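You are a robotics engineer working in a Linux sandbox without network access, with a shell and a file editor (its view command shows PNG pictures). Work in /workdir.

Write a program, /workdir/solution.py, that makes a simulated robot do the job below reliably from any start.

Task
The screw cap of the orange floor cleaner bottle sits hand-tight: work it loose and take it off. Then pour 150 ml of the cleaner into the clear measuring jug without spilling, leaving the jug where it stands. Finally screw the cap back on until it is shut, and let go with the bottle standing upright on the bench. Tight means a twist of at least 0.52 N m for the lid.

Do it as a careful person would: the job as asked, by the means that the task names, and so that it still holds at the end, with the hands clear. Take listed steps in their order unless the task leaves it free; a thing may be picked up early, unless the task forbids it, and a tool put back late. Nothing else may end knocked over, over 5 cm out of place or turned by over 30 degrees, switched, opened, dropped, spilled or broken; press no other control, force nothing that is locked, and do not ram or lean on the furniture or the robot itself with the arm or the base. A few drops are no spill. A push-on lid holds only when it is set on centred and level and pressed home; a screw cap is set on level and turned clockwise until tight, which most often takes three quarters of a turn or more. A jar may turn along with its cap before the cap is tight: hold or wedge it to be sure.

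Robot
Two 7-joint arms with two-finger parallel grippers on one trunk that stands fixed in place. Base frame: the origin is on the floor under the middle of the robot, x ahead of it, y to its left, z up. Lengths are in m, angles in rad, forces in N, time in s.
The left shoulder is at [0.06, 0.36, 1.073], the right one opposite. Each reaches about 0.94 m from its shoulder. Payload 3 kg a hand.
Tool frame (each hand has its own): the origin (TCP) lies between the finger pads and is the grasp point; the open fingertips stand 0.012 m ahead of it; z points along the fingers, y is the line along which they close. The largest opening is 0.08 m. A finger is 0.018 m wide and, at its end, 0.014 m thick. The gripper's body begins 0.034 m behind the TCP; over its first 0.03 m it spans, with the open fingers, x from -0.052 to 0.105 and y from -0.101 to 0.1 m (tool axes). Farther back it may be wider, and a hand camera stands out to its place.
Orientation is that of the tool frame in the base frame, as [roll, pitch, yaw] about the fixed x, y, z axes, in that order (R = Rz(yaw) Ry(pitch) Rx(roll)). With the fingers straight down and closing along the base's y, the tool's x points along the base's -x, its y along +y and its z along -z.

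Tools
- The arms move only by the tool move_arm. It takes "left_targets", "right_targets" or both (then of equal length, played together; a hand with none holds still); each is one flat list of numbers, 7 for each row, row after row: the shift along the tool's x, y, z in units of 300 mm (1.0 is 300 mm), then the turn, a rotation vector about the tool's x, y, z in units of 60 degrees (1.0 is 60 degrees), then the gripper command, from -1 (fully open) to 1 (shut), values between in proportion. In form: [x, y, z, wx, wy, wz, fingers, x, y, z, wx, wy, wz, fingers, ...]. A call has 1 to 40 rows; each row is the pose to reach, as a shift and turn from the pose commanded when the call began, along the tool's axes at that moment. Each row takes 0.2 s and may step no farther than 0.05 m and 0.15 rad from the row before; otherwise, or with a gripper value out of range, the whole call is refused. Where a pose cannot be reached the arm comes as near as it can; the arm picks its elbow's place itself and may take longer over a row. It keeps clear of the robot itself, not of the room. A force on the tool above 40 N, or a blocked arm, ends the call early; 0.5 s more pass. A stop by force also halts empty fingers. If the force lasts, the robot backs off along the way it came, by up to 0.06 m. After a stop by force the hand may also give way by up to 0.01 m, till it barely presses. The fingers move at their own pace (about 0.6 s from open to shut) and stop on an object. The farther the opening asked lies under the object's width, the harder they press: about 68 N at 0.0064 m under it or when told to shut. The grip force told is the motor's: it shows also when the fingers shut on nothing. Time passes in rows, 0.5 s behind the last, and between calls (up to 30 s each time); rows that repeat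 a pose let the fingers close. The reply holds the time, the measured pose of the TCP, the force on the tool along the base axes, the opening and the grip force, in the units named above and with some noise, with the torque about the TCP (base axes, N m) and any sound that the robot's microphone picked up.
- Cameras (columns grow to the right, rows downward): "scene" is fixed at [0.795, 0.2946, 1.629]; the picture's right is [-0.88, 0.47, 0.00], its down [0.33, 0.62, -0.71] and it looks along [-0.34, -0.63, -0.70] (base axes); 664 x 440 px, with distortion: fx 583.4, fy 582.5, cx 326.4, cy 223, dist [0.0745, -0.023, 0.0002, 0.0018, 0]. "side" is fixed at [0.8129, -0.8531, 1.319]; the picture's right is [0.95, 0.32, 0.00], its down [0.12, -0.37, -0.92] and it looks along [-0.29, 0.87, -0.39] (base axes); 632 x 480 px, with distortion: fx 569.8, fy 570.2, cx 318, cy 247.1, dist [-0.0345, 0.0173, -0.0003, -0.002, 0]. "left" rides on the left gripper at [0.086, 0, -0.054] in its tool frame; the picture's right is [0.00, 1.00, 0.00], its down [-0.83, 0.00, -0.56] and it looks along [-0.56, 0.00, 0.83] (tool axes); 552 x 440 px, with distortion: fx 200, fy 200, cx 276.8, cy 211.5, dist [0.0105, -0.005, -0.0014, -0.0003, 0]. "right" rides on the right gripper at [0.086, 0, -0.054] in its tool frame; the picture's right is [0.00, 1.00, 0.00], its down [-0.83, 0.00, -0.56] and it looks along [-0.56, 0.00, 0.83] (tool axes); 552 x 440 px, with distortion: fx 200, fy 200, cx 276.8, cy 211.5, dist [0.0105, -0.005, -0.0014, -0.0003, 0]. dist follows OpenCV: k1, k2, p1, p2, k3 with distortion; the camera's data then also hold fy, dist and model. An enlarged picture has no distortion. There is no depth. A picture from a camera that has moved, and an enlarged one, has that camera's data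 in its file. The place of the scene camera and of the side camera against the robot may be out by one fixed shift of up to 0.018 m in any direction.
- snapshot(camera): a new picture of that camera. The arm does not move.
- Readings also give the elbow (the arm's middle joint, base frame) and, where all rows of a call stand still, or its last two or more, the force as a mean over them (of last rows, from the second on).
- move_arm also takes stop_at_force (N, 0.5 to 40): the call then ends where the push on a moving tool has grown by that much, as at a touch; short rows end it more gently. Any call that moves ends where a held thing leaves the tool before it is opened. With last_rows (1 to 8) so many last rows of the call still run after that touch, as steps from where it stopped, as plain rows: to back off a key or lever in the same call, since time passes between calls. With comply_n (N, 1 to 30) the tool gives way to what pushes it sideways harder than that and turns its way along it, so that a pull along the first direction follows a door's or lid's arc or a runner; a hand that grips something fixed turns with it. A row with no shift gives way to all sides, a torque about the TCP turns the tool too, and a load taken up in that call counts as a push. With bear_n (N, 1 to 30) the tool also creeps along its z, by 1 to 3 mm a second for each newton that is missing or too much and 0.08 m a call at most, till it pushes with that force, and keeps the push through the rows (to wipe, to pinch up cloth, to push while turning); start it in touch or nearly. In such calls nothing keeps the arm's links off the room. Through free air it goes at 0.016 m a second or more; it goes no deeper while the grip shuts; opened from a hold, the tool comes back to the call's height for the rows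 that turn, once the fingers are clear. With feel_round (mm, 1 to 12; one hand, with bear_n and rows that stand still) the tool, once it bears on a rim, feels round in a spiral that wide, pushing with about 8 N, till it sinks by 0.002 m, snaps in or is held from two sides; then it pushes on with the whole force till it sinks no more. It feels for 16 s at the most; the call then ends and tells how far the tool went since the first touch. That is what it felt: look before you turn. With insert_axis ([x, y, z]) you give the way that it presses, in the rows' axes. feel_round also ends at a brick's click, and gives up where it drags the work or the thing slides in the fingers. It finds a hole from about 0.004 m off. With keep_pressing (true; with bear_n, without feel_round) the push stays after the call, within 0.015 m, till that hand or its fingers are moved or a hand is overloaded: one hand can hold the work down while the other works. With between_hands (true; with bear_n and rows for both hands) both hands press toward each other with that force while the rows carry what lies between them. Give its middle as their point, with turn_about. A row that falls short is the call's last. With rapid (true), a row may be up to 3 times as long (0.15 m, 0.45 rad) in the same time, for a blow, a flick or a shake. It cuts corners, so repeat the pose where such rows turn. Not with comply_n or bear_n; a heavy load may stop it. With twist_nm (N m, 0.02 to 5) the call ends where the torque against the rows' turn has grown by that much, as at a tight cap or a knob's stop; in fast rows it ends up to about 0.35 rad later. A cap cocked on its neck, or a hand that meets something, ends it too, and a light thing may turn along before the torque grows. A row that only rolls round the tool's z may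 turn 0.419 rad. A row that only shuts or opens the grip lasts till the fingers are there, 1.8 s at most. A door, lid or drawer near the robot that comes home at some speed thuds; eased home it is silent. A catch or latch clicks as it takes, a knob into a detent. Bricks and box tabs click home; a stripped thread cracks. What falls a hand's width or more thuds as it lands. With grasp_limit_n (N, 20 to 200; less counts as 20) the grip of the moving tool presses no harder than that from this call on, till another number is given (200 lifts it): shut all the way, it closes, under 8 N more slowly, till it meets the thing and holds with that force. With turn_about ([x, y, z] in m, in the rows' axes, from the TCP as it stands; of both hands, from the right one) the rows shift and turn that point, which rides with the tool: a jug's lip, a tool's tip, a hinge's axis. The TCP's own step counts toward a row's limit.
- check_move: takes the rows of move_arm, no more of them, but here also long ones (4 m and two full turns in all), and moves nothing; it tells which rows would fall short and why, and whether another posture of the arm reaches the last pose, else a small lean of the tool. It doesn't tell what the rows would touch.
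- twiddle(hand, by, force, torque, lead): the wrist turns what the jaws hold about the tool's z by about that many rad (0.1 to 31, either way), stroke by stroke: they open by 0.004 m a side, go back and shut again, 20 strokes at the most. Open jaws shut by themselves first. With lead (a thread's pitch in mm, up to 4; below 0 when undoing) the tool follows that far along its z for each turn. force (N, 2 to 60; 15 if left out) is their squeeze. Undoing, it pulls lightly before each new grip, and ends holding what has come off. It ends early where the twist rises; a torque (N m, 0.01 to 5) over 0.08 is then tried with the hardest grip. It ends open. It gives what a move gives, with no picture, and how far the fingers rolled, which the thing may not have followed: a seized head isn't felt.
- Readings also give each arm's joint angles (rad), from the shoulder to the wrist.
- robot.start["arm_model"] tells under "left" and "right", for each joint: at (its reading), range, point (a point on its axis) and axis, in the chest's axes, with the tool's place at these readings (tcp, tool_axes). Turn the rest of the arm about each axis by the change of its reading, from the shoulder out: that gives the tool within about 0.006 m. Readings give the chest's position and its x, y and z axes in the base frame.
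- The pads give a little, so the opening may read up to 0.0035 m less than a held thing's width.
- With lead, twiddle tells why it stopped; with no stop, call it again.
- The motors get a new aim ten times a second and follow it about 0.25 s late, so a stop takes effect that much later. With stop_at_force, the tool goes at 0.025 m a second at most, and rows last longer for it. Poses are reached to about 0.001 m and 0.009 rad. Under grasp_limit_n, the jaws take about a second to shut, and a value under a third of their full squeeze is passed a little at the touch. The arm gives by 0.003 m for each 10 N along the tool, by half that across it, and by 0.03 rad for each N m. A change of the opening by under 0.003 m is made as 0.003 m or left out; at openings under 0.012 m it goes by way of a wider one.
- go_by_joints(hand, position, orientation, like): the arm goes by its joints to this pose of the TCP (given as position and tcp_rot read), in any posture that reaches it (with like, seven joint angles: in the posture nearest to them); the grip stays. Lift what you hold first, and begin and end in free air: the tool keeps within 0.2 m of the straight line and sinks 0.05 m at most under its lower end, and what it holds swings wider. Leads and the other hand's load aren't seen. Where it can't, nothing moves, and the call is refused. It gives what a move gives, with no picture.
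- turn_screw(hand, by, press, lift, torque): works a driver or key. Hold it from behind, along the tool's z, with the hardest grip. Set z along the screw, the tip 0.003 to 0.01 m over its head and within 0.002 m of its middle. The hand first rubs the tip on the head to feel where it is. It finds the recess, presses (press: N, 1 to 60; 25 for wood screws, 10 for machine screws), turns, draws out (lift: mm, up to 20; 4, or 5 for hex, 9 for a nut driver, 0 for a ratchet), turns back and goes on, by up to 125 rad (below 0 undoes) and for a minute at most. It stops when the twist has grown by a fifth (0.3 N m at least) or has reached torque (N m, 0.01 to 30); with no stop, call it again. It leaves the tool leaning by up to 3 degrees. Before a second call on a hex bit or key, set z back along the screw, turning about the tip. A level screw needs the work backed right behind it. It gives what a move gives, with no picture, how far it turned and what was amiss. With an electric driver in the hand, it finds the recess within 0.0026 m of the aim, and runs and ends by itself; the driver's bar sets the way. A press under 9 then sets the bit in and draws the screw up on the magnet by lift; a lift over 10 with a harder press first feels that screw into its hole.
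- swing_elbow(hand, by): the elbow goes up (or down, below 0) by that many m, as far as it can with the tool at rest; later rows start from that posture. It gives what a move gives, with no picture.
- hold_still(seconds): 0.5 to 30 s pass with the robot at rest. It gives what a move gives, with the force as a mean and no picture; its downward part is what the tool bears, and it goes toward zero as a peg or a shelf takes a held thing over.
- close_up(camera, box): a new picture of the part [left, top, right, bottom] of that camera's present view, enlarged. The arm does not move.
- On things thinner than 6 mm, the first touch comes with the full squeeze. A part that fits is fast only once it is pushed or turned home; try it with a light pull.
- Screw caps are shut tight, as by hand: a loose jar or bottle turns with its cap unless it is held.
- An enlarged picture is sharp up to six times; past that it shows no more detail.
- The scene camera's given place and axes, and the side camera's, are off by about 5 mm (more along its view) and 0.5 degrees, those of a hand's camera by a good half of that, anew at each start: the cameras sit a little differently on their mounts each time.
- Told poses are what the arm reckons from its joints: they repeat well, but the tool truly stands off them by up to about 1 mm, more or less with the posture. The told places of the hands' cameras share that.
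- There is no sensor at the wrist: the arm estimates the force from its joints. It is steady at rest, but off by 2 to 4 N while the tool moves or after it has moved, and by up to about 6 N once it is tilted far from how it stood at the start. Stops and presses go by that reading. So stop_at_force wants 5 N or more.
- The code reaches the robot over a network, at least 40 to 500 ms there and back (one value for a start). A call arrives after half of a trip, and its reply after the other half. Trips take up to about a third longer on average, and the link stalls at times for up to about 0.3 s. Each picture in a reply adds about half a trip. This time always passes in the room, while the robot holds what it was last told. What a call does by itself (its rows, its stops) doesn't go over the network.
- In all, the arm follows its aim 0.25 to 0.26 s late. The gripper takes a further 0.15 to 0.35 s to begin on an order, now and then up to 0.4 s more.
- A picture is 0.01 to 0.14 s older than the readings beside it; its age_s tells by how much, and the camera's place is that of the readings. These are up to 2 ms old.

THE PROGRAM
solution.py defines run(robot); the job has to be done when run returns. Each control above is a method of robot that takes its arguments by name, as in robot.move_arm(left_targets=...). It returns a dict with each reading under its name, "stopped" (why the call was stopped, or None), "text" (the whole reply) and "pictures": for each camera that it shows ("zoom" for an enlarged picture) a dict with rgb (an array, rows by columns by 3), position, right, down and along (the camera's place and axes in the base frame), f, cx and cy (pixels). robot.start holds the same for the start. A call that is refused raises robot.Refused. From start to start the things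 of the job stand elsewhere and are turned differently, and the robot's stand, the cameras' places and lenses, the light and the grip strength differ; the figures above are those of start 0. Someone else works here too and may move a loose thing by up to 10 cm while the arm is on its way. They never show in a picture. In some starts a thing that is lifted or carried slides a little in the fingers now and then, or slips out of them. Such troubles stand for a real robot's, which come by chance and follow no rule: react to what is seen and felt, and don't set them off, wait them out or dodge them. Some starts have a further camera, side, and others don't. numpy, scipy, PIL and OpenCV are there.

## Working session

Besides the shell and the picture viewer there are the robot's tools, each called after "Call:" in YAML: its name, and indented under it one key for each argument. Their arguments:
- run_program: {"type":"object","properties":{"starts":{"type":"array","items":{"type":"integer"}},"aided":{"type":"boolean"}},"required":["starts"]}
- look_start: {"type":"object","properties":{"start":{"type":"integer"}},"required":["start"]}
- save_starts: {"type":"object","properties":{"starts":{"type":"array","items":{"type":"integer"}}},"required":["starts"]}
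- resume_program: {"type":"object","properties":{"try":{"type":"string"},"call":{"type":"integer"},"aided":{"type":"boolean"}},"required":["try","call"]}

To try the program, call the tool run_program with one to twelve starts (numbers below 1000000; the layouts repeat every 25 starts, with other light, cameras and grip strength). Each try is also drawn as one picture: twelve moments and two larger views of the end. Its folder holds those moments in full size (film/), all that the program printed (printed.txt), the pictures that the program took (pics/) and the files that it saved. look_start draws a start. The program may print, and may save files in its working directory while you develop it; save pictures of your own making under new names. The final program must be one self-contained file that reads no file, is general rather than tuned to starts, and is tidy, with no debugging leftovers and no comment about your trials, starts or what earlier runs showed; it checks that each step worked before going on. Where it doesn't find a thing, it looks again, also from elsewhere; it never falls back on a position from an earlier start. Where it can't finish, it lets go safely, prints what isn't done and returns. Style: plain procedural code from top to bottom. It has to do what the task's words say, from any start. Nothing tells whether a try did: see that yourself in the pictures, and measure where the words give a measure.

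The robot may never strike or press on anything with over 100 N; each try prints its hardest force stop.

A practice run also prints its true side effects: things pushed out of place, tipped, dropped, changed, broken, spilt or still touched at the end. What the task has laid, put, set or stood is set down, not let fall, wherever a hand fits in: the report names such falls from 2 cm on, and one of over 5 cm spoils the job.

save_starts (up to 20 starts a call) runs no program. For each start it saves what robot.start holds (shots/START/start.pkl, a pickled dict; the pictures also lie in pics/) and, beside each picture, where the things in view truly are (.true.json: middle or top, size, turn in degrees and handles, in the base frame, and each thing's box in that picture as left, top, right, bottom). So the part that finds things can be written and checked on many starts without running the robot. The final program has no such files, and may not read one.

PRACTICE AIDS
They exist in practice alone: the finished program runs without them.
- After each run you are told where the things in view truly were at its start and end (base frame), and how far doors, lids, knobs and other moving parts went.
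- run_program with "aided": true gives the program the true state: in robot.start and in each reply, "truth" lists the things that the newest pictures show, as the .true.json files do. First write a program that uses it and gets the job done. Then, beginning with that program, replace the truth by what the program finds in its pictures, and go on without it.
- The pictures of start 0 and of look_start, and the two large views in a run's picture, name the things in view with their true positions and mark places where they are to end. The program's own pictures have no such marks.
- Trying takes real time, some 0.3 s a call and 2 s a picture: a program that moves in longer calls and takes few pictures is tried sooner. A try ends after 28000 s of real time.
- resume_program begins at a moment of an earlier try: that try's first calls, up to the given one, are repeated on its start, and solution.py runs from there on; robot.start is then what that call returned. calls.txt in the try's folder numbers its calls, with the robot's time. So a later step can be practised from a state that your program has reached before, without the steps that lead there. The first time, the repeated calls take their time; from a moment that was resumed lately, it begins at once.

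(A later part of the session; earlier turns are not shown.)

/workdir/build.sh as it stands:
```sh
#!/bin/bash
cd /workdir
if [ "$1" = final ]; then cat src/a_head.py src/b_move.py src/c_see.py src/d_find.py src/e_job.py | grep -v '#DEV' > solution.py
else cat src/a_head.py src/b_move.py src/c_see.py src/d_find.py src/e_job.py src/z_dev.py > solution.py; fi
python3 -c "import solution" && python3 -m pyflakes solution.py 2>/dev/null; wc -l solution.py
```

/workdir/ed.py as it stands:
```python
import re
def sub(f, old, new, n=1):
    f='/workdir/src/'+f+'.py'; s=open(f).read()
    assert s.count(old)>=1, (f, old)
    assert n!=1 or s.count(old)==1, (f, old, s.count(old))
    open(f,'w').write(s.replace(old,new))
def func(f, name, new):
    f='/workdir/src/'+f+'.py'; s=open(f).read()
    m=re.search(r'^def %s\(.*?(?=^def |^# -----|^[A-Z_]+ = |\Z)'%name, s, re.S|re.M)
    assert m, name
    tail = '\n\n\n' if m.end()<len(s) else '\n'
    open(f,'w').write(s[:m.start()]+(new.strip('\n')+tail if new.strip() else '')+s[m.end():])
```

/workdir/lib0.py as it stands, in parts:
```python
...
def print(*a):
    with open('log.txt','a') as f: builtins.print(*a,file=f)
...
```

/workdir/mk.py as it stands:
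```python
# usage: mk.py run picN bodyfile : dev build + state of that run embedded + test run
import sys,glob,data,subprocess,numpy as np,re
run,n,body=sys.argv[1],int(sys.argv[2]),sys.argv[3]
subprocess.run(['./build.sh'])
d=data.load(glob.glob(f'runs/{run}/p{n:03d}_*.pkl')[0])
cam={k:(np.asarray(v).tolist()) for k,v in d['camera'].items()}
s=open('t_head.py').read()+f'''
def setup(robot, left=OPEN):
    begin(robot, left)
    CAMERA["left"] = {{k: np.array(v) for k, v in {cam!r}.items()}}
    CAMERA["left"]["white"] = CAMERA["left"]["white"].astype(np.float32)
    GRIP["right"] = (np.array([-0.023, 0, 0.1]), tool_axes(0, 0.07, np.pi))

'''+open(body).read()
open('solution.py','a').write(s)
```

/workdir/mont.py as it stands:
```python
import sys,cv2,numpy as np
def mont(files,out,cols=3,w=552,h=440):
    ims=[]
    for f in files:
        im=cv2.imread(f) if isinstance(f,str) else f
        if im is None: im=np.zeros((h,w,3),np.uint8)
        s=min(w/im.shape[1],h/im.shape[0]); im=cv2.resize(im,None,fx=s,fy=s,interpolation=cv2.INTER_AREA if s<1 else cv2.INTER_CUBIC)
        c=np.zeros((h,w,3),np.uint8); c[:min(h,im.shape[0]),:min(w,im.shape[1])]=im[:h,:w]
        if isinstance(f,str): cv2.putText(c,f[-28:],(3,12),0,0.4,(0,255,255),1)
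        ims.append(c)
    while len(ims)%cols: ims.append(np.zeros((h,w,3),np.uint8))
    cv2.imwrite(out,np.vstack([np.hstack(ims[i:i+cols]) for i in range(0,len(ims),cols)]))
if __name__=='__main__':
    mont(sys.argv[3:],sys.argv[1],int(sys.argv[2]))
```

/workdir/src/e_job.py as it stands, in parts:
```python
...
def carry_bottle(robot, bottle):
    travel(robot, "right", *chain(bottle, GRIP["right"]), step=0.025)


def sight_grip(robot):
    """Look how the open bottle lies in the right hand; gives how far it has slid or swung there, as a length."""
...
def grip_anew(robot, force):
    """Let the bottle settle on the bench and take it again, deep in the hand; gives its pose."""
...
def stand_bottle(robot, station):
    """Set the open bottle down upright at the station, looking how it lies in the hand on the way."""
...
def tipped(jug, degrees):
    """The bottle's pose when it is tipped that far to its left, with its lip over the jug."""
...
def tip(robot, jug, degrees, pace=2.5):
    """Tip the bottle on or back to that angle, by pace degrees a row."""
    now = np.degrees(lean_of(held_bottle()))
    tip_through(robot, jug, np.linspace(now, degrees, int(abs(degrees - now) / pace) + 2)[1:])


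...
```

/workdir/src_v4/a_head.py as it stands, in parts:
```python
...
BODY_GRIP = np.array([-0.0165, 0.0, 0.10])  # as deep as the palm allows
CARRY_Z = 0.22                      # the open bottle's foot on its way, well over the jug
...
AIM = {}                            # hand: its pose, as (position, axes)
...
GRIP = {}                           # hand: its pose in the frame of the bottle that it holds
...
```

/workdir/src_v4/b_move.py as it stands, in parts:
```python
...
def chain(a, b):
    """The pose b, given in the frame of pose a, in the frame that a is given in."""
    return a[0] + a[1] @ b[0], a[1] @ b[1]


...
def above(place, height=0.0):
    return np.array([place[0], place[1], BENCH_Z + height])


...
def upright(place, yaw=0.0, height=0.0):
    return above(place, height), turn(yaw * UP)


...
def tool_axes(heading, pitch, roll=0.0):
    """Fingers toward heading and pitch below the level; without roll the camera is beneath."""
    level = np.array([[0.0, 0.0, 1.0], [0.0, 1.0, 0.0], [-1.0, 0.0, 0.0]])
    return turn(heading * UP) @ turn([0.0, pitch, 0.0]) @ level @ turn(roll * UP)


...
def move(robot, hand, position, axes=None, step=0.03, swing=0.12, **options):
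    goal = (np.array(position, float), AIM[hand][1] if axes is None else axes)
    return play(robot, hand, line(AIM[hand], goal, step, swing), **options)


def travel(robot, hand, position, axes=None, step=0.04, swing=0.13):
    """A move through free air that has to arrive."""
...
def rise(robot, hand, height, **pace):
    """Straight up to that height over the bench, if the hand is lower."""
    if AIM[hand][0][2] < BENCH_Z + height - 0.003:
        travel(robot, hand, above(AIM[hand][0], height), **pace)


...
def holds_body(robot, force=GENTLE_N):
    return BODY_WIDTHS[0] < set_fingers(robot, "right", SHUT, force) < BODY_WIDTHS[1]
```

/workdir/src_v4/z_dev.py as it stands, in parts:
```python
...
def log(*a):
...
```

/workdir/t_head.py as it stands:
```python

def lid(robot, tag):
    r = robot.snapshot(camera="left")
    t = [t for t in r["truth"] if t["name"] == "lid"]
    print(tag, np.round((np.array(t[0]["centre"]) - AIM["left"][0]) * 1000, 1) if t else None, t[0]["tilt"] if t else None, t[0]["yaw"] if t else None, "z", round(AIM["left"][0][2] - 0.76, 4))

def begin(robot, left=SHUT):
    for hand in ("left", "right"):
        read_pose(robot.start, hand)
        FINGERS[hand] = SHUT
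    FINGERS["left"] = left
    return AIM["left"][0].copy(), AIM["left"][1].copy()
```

Call:
resume_program:
  try: "060_start53723"
  call: 113
  aided: true

```text
start 53723: the program ran to its end; ended at 1053 s after 419 calls; force stops 0; side effects: floor cleaner is still touched; picture: runs/061_start53723/film.png
truly, at the start (base frame, m): floor cleaner bottle middle [0.828, 0.136, 0.884], turned 44.0 degrees; measuring jug middle [0.727, -0.283, 0.832], turned 59.0 degrees; lid middle [0.828, 0.136, 0.999], turned 44.0 degrees; returned shampoo flip lid middle [0.915, 0.385, 0.945], turned to -0.0 degrees (shut 0.0, open 150.0)
truly, at the end (base frame, m): floor cleaner bottle middle [0.708, 0.101, 1.094], turned 0.0 degrees; measuring jug middle [0.727, -0.283, 0.832], turned 59.0 degrees; returned shampoo flip lid middle [0.915, 0.385, 0.945], turned to -0.0 degrees (shut 0.0, open 150.0); lid middle [0.746, 0.287, 0.772], turned 131.0 degrees; returned shampoo bottle middle [0.915, 0.385, 0.85], turned -90.0 degrees; hand scanner middle [0.99, 0.14, 0.844], turned 90.0 degrees; scanner trigger middle [0.992, 0.14, 0.866], slid to -0.0 (shut 0.0, open 0.005); print key middle [0.995, 0.459, 0.846], slid to -0.0 (shut 0.0, open 0.002)
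truly, parts that move: returned shampoo flip lid turns from 0 (shut) to 150 (open) degrees: -0 at the start, -0 to -0 on the way, -0 at the end; scanner trigger slides from 0 (shut) to 5 (open) mm: -0 at the start, -0 to -0 on the way, -0 at the end; print key slides from 0 (shut) to 2 (open) mm: -0 at the start, -0 to -0 on the way, -0 at the end; pink shampoo flip lid turns from 0 (shut) to 150 (open) degrees: -0 at the start, -0 to -0 on the way, -0 at the end; pink shampoo flip lid turns from 0 (shut) to 150 (open) degrees: -0 at the start, -0 to -0 on the way, -0 at the end; pink shampoo flip lid turns from 0 (shut) to 150 (open) degrees: 0 at the start, 0 to 0 on the way, 0 at the end; printer lid turns from 0 (shut) to 105 (open) degrees: -0 at the start, -0 to -0 on the way, -0 at the end; blue shampoo flip lid turns from 0 (shut) to 150 (open) degrees: -0 at the start, -0 to -0 on the way, -0 at the end

== 20 0.025 gripped t 447 down 0.2 out 1.1 tilt 0 w 0.06 N 19.6
lifted t 452 down -0.4 out 1.0 tilt 0 w 0.06 N 19.6
out t 460 down 0.2 out 0.1 tilt 0 w 0.06 N 19.5
back t 468 down 0.3 out 0.8 tilt 0 w 0.06 N 19.1
out t 475 down 2.6 out 5.1 tilt 2 w 0.0595 N 16.3
back t 483 down 6.3 out 8.3 tilt 4 w 0.059 N 12.5
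== 30 0.01 gripped t 524 down 0.4 out 0.1 tilt 1 w 0.0601 N 27.0
lifted t 529 down 1.6 out 3.5 tilt 2 w 0.0595 N 25.8
out t 546 down 3.4 out 6.8 tilt 4 w 0.059 N 25.5
back t 562 down 7.0 out 11.9 tilt 7 w 0.0583 N 25.6
== 30 0.045 gripped t 603 down 0.3 out -0.2 tilt 1 w 0.0601 N 26.2
lifted t 608 down 21.9 out -1.1 tilt 0 w 0.0604 N 28.5
out t 614 down 22.2 out -0.3 tilt 0 w 0.0604 N 28.0
back t 619 down 25.8 out 5.4 tilt 4 w 0.0592 N 26.9
out t 624 down 31.1 out 11.9 tilt 8 w 0.058 N 25.5
back t 630 down 31.1 out 11.8 tilt 8 w 0.058 N 25.4
== 30 0.025 gripped t 668 down 0.3 out -0.1 tilt 0 w 0.0602 N 24.7
lifted t 674 down 0.5 out -0.2 tilt 0 w 0.0602 N 25.5
out t 681 down 3.2 out 4.2 tilt 2 w 0.0594 N 28.0
back t 689 down 3.4 out 4.4 tilt 2 w 0.0594 N 28.2
out t 697 down 5.8 out 8.9 tilt 5 w 0.0587 N 26.1
back t 705 down 5.6 out 9.4 tilt 5 w 0.0587 N 26.0
== 200 0.025 gripped t 745 down 0.4 out 0.5 tilt 1 w 0.0597 N 68.1
lifted t 751 down 0.7 out 0.8 tilt 1 w 0.0597 N 67.2
out t 758 down 3.9 out 11.9 tilt 6 w 0.0578 N 54.8
back t 766 down 3.8 out 12.4 tilt 6 w 0.0578 N 54.6
== 45 0.025 gripped t 807 down -0.1 out 0.9 tilt 0 w 0.0597 N 40.3
lifted t 812 down 18.1 out -0.9 tilt 0 w 0.0601 N 37.2
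out t 820 down 21.5 out 6.6 tilt 4 w 0.0588 N 40.5
back t 828 down 25.9 out 15.2 tilt 8 w 0.0573 N 40.4
== 20 0.025 gripped t 868 down -0.3 out 0.5 tilt 0 w 0.0601 N 19.6
lifted t 874 down 2.5 out 4.2 tilt 2 w 0.0595 N 15.7
out t 882 down 2.9 out 5.3 tilt 2 w 0.0595 N 15.8
back t 890 down 2.4 out 4.7 tilt 2 w 0.0595 N 15.6
out t 897 down 2.1 out 4.4 tilt 2 w 0.0595 N 15.6
back t 905 down 3.1 out 5.0 tilt 2 w 0.0595 N 15.7
== 30 0.01 gripped t 946 down 1.0 out 0.0 tilt 0 w 0.06 N 27.0
lifted t 952 down 3.0 out 3.6 tilt 2 w 0.0594 N 26.0
out t 968 down 6.6 out 10.6 tilt 5 w 0.0584 N 26.9
back t 985 down 6.5 out 10.6 tilt 5 w 0.0584 N 27.1
== 30 0.045 gripped t 1025 down 1.3 out 0.8 tilt 0 w 0.06 N 25.7
lifted t 1031 down 0.7 out 0.1 tilt 0 w 0.06 N 25.6
out t 1037 down 2.1 out 2.6 tilt 1 w 0.0596 N 25.9
back t 1042 down 5.3 out 7.5 tilt 4 w 0.0588 N 28.7
out t 1047 down 5.6 out 7.2 tilt 4 w 0.0588 N 28.7
back t 1053 down 10.9 out 16.0 tilt 9 w 0.0575 N 25.3
```

```bash
cd /workdir && head -24 runs/061_start53723/printed.txt; grep -n "^R" runs/061_start53723/log.txt | awk '{print $2,$3,$4,$5,$10}' | tr '\n' ';' | cut -c1-6000
```

```text
== 30 0.025 gripped t 229 down 0.5 out 0.5 tilt 0 w 0.06 N 24.7
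lifted t 234 down 0.7 out 0.7 tilt 0 w 0.06 N 25.4
out t 242 down 2.7 out 5.4 tilt 2 w 0.0592 N 26.6
back t 250 down 3.5 out 5.0 tilt 2 w 0.0592 N 26.9
out t 258 down 2.9 out 5.4 tilt 2 w 0.0592 N 26.9
back t 265 down 4.6 out 8.0 tilt 4 w 0.0588 N 27.1
== 200 0.025 gripped t 306 down 0.4 out 0.4 tilt 0 w 0.0597 N 68.4
lifted t 311 down 1.3 out 6.1 tilt 3 w 0.0587 N 60.5
out t 319 down 7.6 out 21.1 tilt 10 w 0.0564 N 59.6
back t 327 down 13.7 out 25.6 tilt 15 w 0.056 N 56.5
== 45 0.025 gripped t 369 down -0.4 out 0.7 tilt 1 w 0.0598 N 40.8
lifted t 374 down -0.6 out 0.4 tilt 1 w 0.0598 N 40.3
out t 382 down -0.7 out 0.7 tilt 0 w 0.0598 N 40.2
back t 390 down 2.6 out 7.7 tilt 3 w 0.0587 N 39.8
out t 397 down 7.1 out 15.4 tilt 8 w 0.0575 N 37.2
back t 405 down 11.4 out 21.9 tilt 12 w 0.0565 N 38.8
== 20 0.025 gripped t 447 down 0.2 out 1.1 tilt 0 w 0.06 N 19.6
lifted t 452 down -0.4 out 1.0 tilt 0 w 0.06 N 19.6
out t 460 down 0.2 out 0.1 tilt 0 w 0.06 N 19.5
back t 468 down 0.3 out 0.8 tilt 0 w 0.06 N 19.1
out t 475 down 2.6 out 5.1 tilt 2 w 0.0595 N 16.3
back t 483 down 6.3 out 8.3 tilt 4 w 0.059 N 12.5
== 30 0.01 gripped t 524 down 0.4 out 0.1 tilt 1 w 0.0601 N 27.0
lifted t 529 down 1.6 out 3.5 tilt 2 w 0.0595 N 25.8
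t=188 p=[0.6798, 0.092, 1.0802] w=0.0600;t=190 p=[0.68, 0.0918, 1.0805] w=0.0600;t=191 p=[0.6739, 0.1011, 1.0804] w=0.0600;t=200 p=[0.6742, 0.1009, 1.0017] w=0.0591;t=209 p=[0.6739, 0.1017, 0.919] w=0.0591;t=209 p=[0.6745, 0.1006, 0.918] w=0.0591;t=210 p=[0.6744, 0.1007, 0.9181] w=0.0591;t=212 p=[0.6681, 0.1011, 0.9181] w=0.0591;t=218 p=[0.6688, 0.1013, 0.8625] w=0.0591;t=219 p=[0.6688, 0.1014, 0.8626] w=0.0591;t=220 p=[0.6684, 0.1011, 0.8627] w=0.0800;t=223 p=[0.6666, 0.0981, 0.8598] w=0.0800;t=226 p=[0.6721, 0.0993, 0.8604] w=0.0800;t=228 p=[0.672, 0.0997, 0.8605] w=0.0600;t=233 p=[0.6718, 0.0988, 1.0787] w=0.0600;t=241 p=[0.6375, -0.3536, 1.0817] w=0.0592;t=248 p=[0.6735, 0.1008, 1.0815] w=0.0592;t=256 p=[0.6397, -0.3543, 1.0809] w=0.0592;t=264 p=[0.6714, 0.1009, 1.0807] w=0.0588;t=267 p=[0.6714, 0.1007, 1.0808] w=0.0588;t=268 p=[0.6677, 0.1017, 1.0799] w=0.0588;t=277 p=[0.6677, 0.1019, 0.9989] w=0.0588;t=286 p=[0.6679, 0.1014, 0.9227] w=0.0588;t=286 p=[0.6679, 0.1014, 0.9227] w=0.0588;t=288 p=[0.6669, 0.1009, 0.923] w=0.0588;t=294 p=[0.6679, 0.1006, 0.863] w=0.0588;t=296 p=[0.6679, 0.1007, 0.8631] w=0.0588;t=297 p=[0.6673, 0.1006, 0.8636] w=0.0798;t=300 p=[0.6676, 0.0993, 0.8595] w=0.0798;t=302 p=[0.6744, 0.099, 0.8605] w=0.0798;t=304 p=[0.6741, 0.0994, 0.8604] w=0.0597;t=310 p=[0.6743, 0.0982, 1.0794] w=0.0587;t=318 p=[0.6381, -0.3546, 1.0787] w=0.0564;t=325 p=[0.6759, 0.0998, 1.0817] w=0.0560;t=329 p=[0.6758, 0.1001, 1.0821] w=0.0563;t=331 p=[0.6523, 0.1009, 1.0761] w=0.0563;t=340 p=[0.6526, 0.1014, 0.9959] w=0.0563;t=348 p=[0.6524, 0.1004, 0.9216] w=0.0563;t=349 p=[0.6524, 0.1004, 0.9216] w=0.0563;t=350 p=[0.6521, 0.101, 0.9193] w=0.0563;t=356 p=[0.6517, 0.1015, 0.8621] w=0.0563;t=357 p=[0.6517, 0.1012, 0.8621] w=0.0563;t=359 p=[0.6516, 0.1012, 0.8622] w=0.0800;t=363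 p=[0.6673, 0.0994, 0.8601] w=0.0800;t=366 p=[0.673, 0.0995, 0.8594] w=0.0800;t=367 p=[0.6728, 0.0998, 0.8596] w=0.0598;t=373 p=[0.674, 0.0993, 1.0795] w=0.0598;t=380 p=[0.6376, -0.3541, 1.0793] w=0.0598;t=388 p=[0.6738, 0.0998, 1.0806] w=0.0587;t=396 p=[0.6378, -0.3541, 1.0801] w=0.0575;t=404 p=[0.6716, 0.1007, 1.0794] w=0.0565;t=407 p=[0.6717, 0.1008, 1.0783] w=0.0566;t=409 p=[0.656, 0.1011, 1.0744] w=0.0566;t=418 p=[0.6558, 0.101, 0.9927] w=0.0566;t=425 p=[0.6562, 0.1008, 0.9232] w=0.0566;t=426 p=[0.6561, 0.101, 0.9226] w=0.0566;t=428 p=[0.6562, 0.1009, 0.9227] w=0.0566;t=434 p=[0.6562, 0.1013, 0.8627] w=0.0566;t=435 p=[0.6562, 0.1013, 0.863] w=0.0566;t=437 p=[0.656, 0.1008, 0.8628] w=0.0796;t=440 p=[0.6679, 0.098, 0.8597] w=0.0796;t=443 p=[0.6734, 0.0988, 0.86] w=0.0796;t=445 p=[0.6734, 0.099, 0.8602] w=0.0600;t=451 p=[0.6745, 0.0983, 1.0796] w=0.0600;t=459 p=[0.6374, -0.3541, 1.0792] w=0.0600;t=466 p=[0.6738, 0.1007, 1.0802] w=0.0600;t=474 p=[0.6373, -0.3541, 1.0816] w=0.0595;t=482 p=[0.6712, 0.0999, 1.0783] w=0.0590;t=485 p=[0.6709, 0.1007, 1.0784] w=0.0588;t=487 p=[0.6675, 0.101, 1.0771] w=0.0588;t=495 p=[0.6681, 0.1008, 0.9971] w=0.0588;t=504 p=[0.6678, 0.1005, 0.923] w=0.0588;t=504 p=[0.6678, 0.1005, 0.9231] w=0.0588;t=506 p=[0.6668, 0.1022, 0.9232] w=0.0588;t=512 p=[0.6671, 0.1022, 0.8693] w=0.0581;t=513 p=[0.6671, 0.1022, 0.8694] w=0.0581;t=514 p=[0.6671, 0.1022, 0.8694] w=0.0800;t=517 p=[0.6638, 0.0989, 0.8594] w=0.0800;t=520 p=[0.6708, 0.0997, 0.8607] w=0.0800;t=522 p=[0.6704, 0.0997, 0.8604] w=0.0601;t=528 p=[0.67, 0.0987, 1.0796] w=0.0595;t=538 p=[0.6523, -0.182, 1.0792] w=0.0595;t=544 p=[0.6372, -0.3539, 1.0804] w=0.0590;t=554 p=[0.6599, -0.0733, 1.0817] w=0.0583;t=561 p=[0.6746, 0.0996, 1.08] w=0.0583;t=564 p=[0.6746, 0.0995, 1.08] w=0.0583;t=565 p=[0.6637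, 0.1019, 1.0773] w=0.0583;t=574 p=[0.6644, 0.1016, 0.9979] w=0.0583;t=582 p=[0.663, 0.1019, 0.9226] w=0.0583;t=583 p=[0.663, 0.1018, 0.9226] w=0.0583;t=584 p=[0.6645, 0.1013, 0.9216] w=0.0583;t=591 p=[0.6647, 0.1019, 0.8642] w=0.0583;t=592 p=[0.665, 0.1011, 0.8641] w=0.0583;t=593 p=[0.665, 0.1011, 0.8642] w=0.0800;t=596 p=[0.6679, 0.0999, 0.8597] w=0.0800;t=599 p=[0.6747, 0.0978, 0.8604] w=0.0800;t=601 p=[0.6746, 0.0988, 0.8604] w=0.0601;t=607 p=[0.6746, 0.0979, 1.0799] w=0.0604;t=612 p=[0.6384, -0.3547, 1.0813] w=0.0604;t=618 p=[0.6751, 0.0997, 1.0789] w=0.0591;t=623 p=[0.6368, -0.355, 1.0802] w=0.0580;t=628 p=[0.6737, 0.0997, 1.0792] w=0.0580;t=631 p=[0.6739, 0.0992, 1.0792] w=0.0580;t=633 p=[0.6619, 0.1012, 1.0766] w=0.0580;t=641 p=[0.6622, 0.101, 0.9904] w=0.0580;t=647 p=[0.6615, 0.1015, 0.9461] w=0.0580;t=648 p=[0.6615, 0.1015, 0.9463] w=0.0580;t=649 p=[0.6622, 0.1006, 0.9464] w=0.0580;t=656 p=[0.6619, 0.1007, 0.8873] w=0.0579;t=657 p=[0.6619, 0.1007, 0.8874] w=0.0579;t=658 p=[0.662, 0.1007, 0.8876] w=0.0799;t=662 p=[0.6666, 0.0989, 0.8595] w=0.0799;t=664 p=[0.6744, 0.0987, 0.8599] w=0.0799;t=666 p=[0.6745, 0.0984, 0.8604] w=0.0602;t=672 p=[0.6746, 0.0988, 1.0796] w=0.0602;t=680 p=[0.6381, -0.3555, 1.0813] w=0.0594;t=688 p=[0.673, 0.1003, 1.0785] w=0.0594;t=696 p=[0.6378, -0.3552, 1.0808] w=0.0587;t=704 p=[0.6759, 0.0998, 1.0788] w=0.0587;t=707 p=[0.6759, 0.0996, 1.0789] w=0.0587;t=708 p=[0.6662, 0.101, 1.0774] w=0.0587;t=717 p=[0.6664, 0.1003, 0.9972] w=0.0587;t=725 p=[0.6669, 0.1011, 0.9222] w=0.0587;t=726 p=[0.6669, 0.1011, 0.9223] w=0.0587;t=727 p=[0.6669, 0.1011, 0.9223] w=0.0587;t=734 p=[0.6672, 0.1006, 0.8639] w=0.0587;t=735 p=[0.6672, 0.1008, 0.864] w=0.0587;t=736 p=[0.6672, 0.1008, 0.8642] w=0.0798;t=739 p=[0.6677, 0.0983, 0.8596] w=0.0798;t=742 p=[0.6742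, 0.099, 0.8603] w=0.0798;t=744 p=[0.6741, 0.0991, 0.8604] w=0.0597;t=749 p=[0.6737, 0.0984, 1.0797] w=0.0597;t=757 p=[0.6387, -0.3543, 1.0807] w=0.0578;t=765 p=[0.6741, 0.1005, 1.0808] w=0.0578;t=768 p=[0.6742, 0.1004, 1.0811] w=0.0581;t=770 p=[0.6639, 0.1014, 1.078] w=0.0581;t=778 p=[0.6638, 0.1016, 0.9989] w=0.0581;t=787 p=[0.6637, 0.1015, 0.9191] w=0.0581;t=788 p=[0.6638, 0.1015, 0.9184] w=0.0581;t=789 p=[0.6642, 0.1006, 0.9185] w=0.0581;t=795 p=[0.6643, 0.101, 0.8668] w=0.0573;t=796 p=[0.6643, 0.101, 0.8668] w=0.0573;t=798 p=[0.6643, 0.101, 0.8669] w=0.0800;t=801 p=[0.6627, 0.0987,
```

```bash
cd /workdir && ls shots/21 shots/21/pics | head -20; python3 mont.py v/m.png 3 shots/21/pics/*scene.png shots/21/pics/*right.png shots/9/pics/*scene.png shots/9/pics/*right.png shots/19/pics/*scene.png shots/19/pics/*right.png
```

```text
shots/21:
pics
start.pkl

shots/21/pics:
000_left.json
000_left.png
000_left.true.json
000_right.json
000_right.png
000_right.true.json
000_scene.json
000_scene.png
000_scene.true.json
000_side.json
000_side.png
000_side.true.json
```

View /workdir/v/m.png

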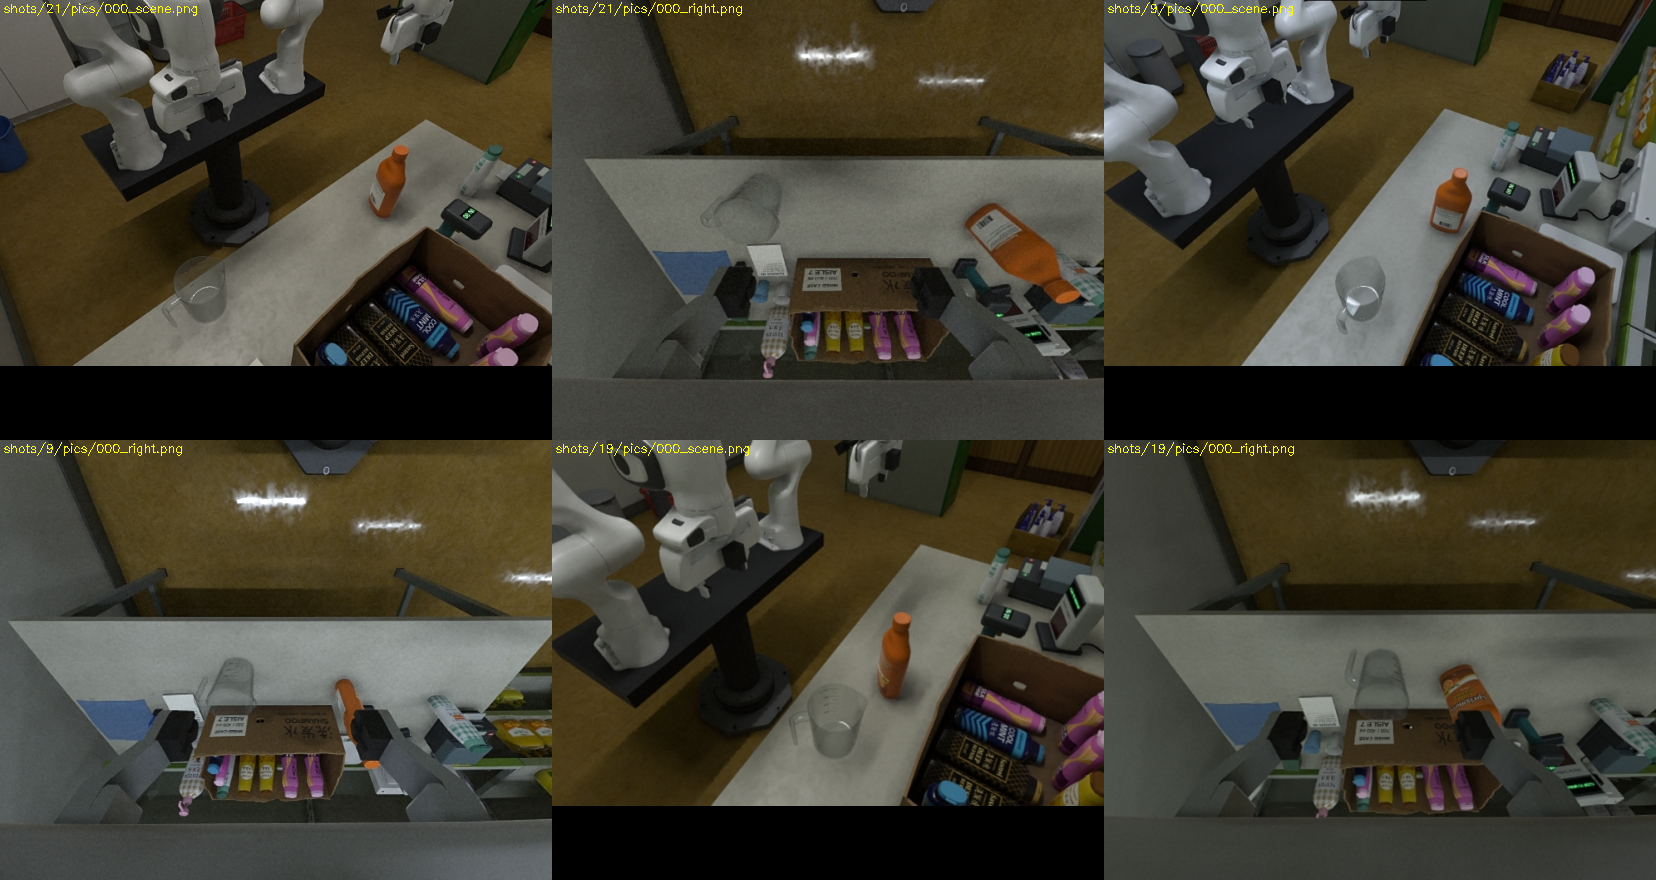

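```bash
cd /workdir && cat > body1.py <<'EOF'
def state(robot, tag):
    s = robot.snapshot(camera="right")
    w = robot.hold_still(seconds=0.5)
    for t in s.get("truth", []):
        if t["name"].startswith("floor"):
            m = AIM["right"][1].T @ (np.array(t["centre"]) - AIM["right"][0])
            print("%s %.0f/%.0f N%.0f" % (tag, 24 - m[0] * 1000, m[2] * 1000 - 16.5, w["right_grasp_force"]), end=" | ")
            return m[2] * 1000 - 16.5

def run(robot):
    setup(robot)
    GRIP["right"] = (BODY_GRIP.copy(), tool_axes(0, 0, np.pi))
    jug = above([0.718, -0.297])
    station = above([0.69, 0.1])
    for force in [20, 23, 26] * 3:
        stand_bottle(robot, station)
        grip_anew(robot, force)
        print()
        state(robot, f"== {force}")
        move(robot, "right", above(AIM["right"][0], BODY_GRIP[2] + CARRY_Z), step=0.02)
        state(robot, "up")
        for k in range(3):
            holds_body(robot, force)
            travel(robot, "right", *chain(tipped(jug, 0), GRIP["right"]), step=0.025)
            state(robot, "out")
            holds_body(robot, force)
            tip(robot, jug, 55)
            tip(robot, jug, 0)
            state(robot, "tip")
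            holds_body(robot, force)
            travel(robot, "right", *chain(upright(station, 0, CARRY_Z), GRIP["right"]), step=0.025)
            if state(robot, "back") > 9: break
EOF
python3 mk.py 060_start53723 26 body1.py
```

```text
1298 solution.py
```

Call:
resume_program:
  try: "060_start53723"
  call: 113
  aided: true

```text
start 53723: the program ran to its end; ended at 1127 s after 451 calls; force stops 0; side effects: floor cleaner is still touched; picture: runs/062_start53723/film.png
truly, at the start (base frame, m): floor cleaner bottle middle [0.828, 0.136, 0.884], turned 44.0 degrees; measuring jug middle [0.727, -0.283, 0.832], turned 59.0 degrees; lid middle [0.828, 0.136, 0.999], turned 44.0 degrees; returned shampoo flip lid middle [0.915, 0.385, 0.945], turned to -0.0 degrees (shut 0.0, open 150.0)
truly, at the end (base frame, m): floor cleaner bottle middle [0.699, 0.1, 1.099], turned 1.0 degrees; measuring jug middle [0.727, -0.283, 0.832], turned 59.0 degrees; returned shampoo flip lid middle [0.915, 0.385, 0.945], turned to -0.0 degrees (shut 0.0, open 150.0); lid middle [0.746, 0.287, 0.772], turned 131.0 degrees; returned shampoo bottle middle [0.915, 0.385, 0.85], turned -90.0 degrees; hand scanner middle [0.99, 0.14, 0.844], turned 90.0 degrees; scanner trigger middle [0.992, 0.14, 0.866], slid to -0.0 (shut 0.0, open 0.005); print key middle [0.995, 0.459, 0.846], slid to -0.0 (shut 0.0, open 0.002)
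truly, parts that move: returned shampoo flip lid turns from 0 (shut) to 150 (open) degrees: -0 at the start, -0 to -0 on the way, -0 at the end; scanner trigger slides from 0 (shut) to 5 (open) mm: -0 at the start, -0 to -0 on the way, -0 at the end; print key slides from 0 (shut) to 2 (open) mm: -0 at the start, -0 to -0 on the way, -0 at the end; blue shampoo flip lid turns from 0 (shut) to 150 (open) degrees: -0 at the start, -0 to -0 on the way, -0 at the end

== 20 0/0 N19 | up 0/0 N19 | out 0/0 N18 | tip 6/7 N13 | back 16/17 N18 | 
== 23 -0/-1 N19 | up 0/-1 N20 | out 1/3 N20 | tip 2/2 N20 | back 10/13 N19 | 
== 26 1/-0 N25 | up 2/2 N22 | out 1/2 N23 | tip 4/6 N24 | back 4/6 N24 | out 6/10 N20 | tip 14/21 N26 | back 20/26 N23 | 
== 20 0/-1 N19 | up 183/-7 N0 | out 220/-305 N51 | tip 218/-307 N52 | back 221/-12 N52 | out 219/-306 N51 | tip 219/-305 N52 | back 219/-13 N51 | out 219/-306 N51 | tip 219/-306 N52 | back 219/-11 N52 | 
== 23 1/1 N19 | up 0/1 N20 | out 5/6 N20 | tip 5/6 N20 | back 5/6 N20 | out 5/6 N20 | tip 5/6 N20 | back 5/6 N19 | out 8/10 N19 | tip 10/12 N20 | back 17/20 N18 | 
== 26 0/-0 N25 | up -1/0 N24 | out 3/5 N28 | tip 9/14 N26 | back 11/16 N23 | 
== 20 -0/0 N19 | up 18/-0 N22 | out 18/-0 N22 | tip 18/0 N22 | back 18/-1 N22 | out 22/5 N16 | tip 23/5 N16 | back 22/5 N16 | out 23/7 N20 | tip 24/6 N20 | back 24/6 N20 | 
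== 23 0/1 N20 | up 0/-0 N20 | out 3/4 N21 | tip 7/11 N19 | back 10/15 N19 | 
== 26 0/1 N24 | up 2/3 N21 | out 2/4 N21 | tip 3/4 N21 | back 2/4 N21 | out 2/4 N22 | tip 2/4 N21 | back 2/4 N21 | out 2/4 N21 | tip 6/9 N24 | back 6/10 N25 |
```

```bash
cd /workdir && python3 - <<'EOF'
import glob,re,numpy as np
rows=[]
for f in sorted(glob.glob('runs/0[3-6]*/log.txt')):
    L=open(f).read().split('\n')
    for i,l in enumerate(L):
        m=re.match(r'# \d+ grip \[([^\]]*)\] \[([^\]]*)\]',l)
        if m and ' jug ' in L[i-1] and L[i-2].startswith('L') and i+1<len(L) and not L[i+1].startswith('R'):
            p=[float(x) for x in m.group(1).split(',')]
            w=[x for x in L[:i] if x.startswith('R')][-1]
            rows.append((f.split('/')[1], round(1000*np.hypot(p[0]+0.0165,(p[2]-0.1)/3),1), re.search(r'w=(\S+)',w).group(1)))
print(len(rows)); print(' '.join('%s:%s(%s)'%(r[0][9:],r[1],r[2][3:]) for r in sorted(rows,key=lambda r:r[1])))
EOF
grep -n "def come_to_jug" -A 22 src/e_job.py
```

```text
73
57:0.2(603) 4:0.3(601) 55:0.3(602) 55:0.4(602) 7:0.6(601) 76:0.6(602) 70:0.7(602) 17:0.8(605) 94:0.8(603) 19:0.9(602) 31:1.0(602) 91:1.0(602) 61:1.0(602) 16:1.2(598) 23:1.2(602) 12:1.3(598) 17:1.4(601) 17:1.4(601) 76:1.4(600) 21:1.5(600) 68:1.5(601) 89:1.5(599) 19:1.6(601) 34:1.6(602) 17:1.7(601) 77:1.7(601) 89:1.7(602) 3:1.8(602) 36:1.8(602) 8:1.9(598) 23:1.9(602) 63:1.9(603) 50:1.9(602) 20:2.0(601) 78:2.0(604) 23:2.2(601) 2:2.2(600) 97:2.2(594) 17:2.3(601) 83:2.4(605) 85:2.4(601) 92:2.5(600) 32:2.5(597) 85:2.5(600) 10:2.8(598) 13:3.0(601) 24:3.1(601) 14:3.3(599) 96:3.7(600) 22:3.8(601) 43:3.9(596) 56:4.1(594) 61:4.4(598) 94:4.7(590) 87:4.9(593) 61:4.9(566) 61:5.1(595) 53723:5.5(592) 32:5.7(590) 37:5.7(590) 5:6.1(590) 50:6.1(591) 4:6.6(588) 34:6.9(589) 50:7.3(591) 91:7.6(589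) 32:7.7(587) 74:8.4(588) 1:8.6(588) 15:8.6(587) 16:9.5(581) 4:9.8(582) 61:21.0(566)
614:def come_to_jug(robot, edge, jug):
615-    """Both hands to the jug, wherever it stands by now, with the bottle well held; gives the jug's place."""
616-    for _ in range(8):
617-        carry_bottle(robot, tipped(jug, 0))
618-        rise(robot, "left", 0.34)
619-        travel(robot, "left", *watch_pose(edge, jug, True))
620-        seen = sight_jug(robot, "left", jug)
621-        if seen is None or apart(seen, jug) > 0.015:
622-            position, axes = AIM["left"]
623-            shifts = ([0.0, 0.05, 0.0], [-0.1, 0.1, 0.0], [0.0, 0.2, 0.0])
624-            jug = find_jug(robot, "left", edge, [(position + shift, axes) for shift in shifts])
625-            stand_by(robot, station_for(edge, jug))
626-        elif sight_grip(robot) > 0.01:
627-            log("ODD slid")  #DEV
628-            stand_bottle(robot, station_for(edge, jug))
629-            lift_bottle(robot, station_for(edge, jug))
630-        else:
631-            travel(robot, "left", *watch_pose(edge, jug, False))
632-            return jug
633-    raise Trouble("the bottle cannot be brought over the jug")
634-
635-
636-def jug_picture(robot, jug):
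```

```bash
cd /workdir && cat > e12.py <<'EOF'
from ed import *
sub('e_job', '''    for _ in range(8):
        carry_bottle(robot, tipped(jug, 0))
        rise(robot, "left", 0.34)''', '''    for allowed in np.linspace(0.006, 0.013, 8):
        carry_bottle(robot, tipped(jug, 0))
        rise(robot, "left", 0.34)''')
sub('e_job', 'elif sight_grip(robot) > 0.01:', 'elif sight_grip(robot) > allowed:')
EOF
PYTHONPATH=. python3 e12.py && ./build.sh
```

```text
1298 solution.py
```

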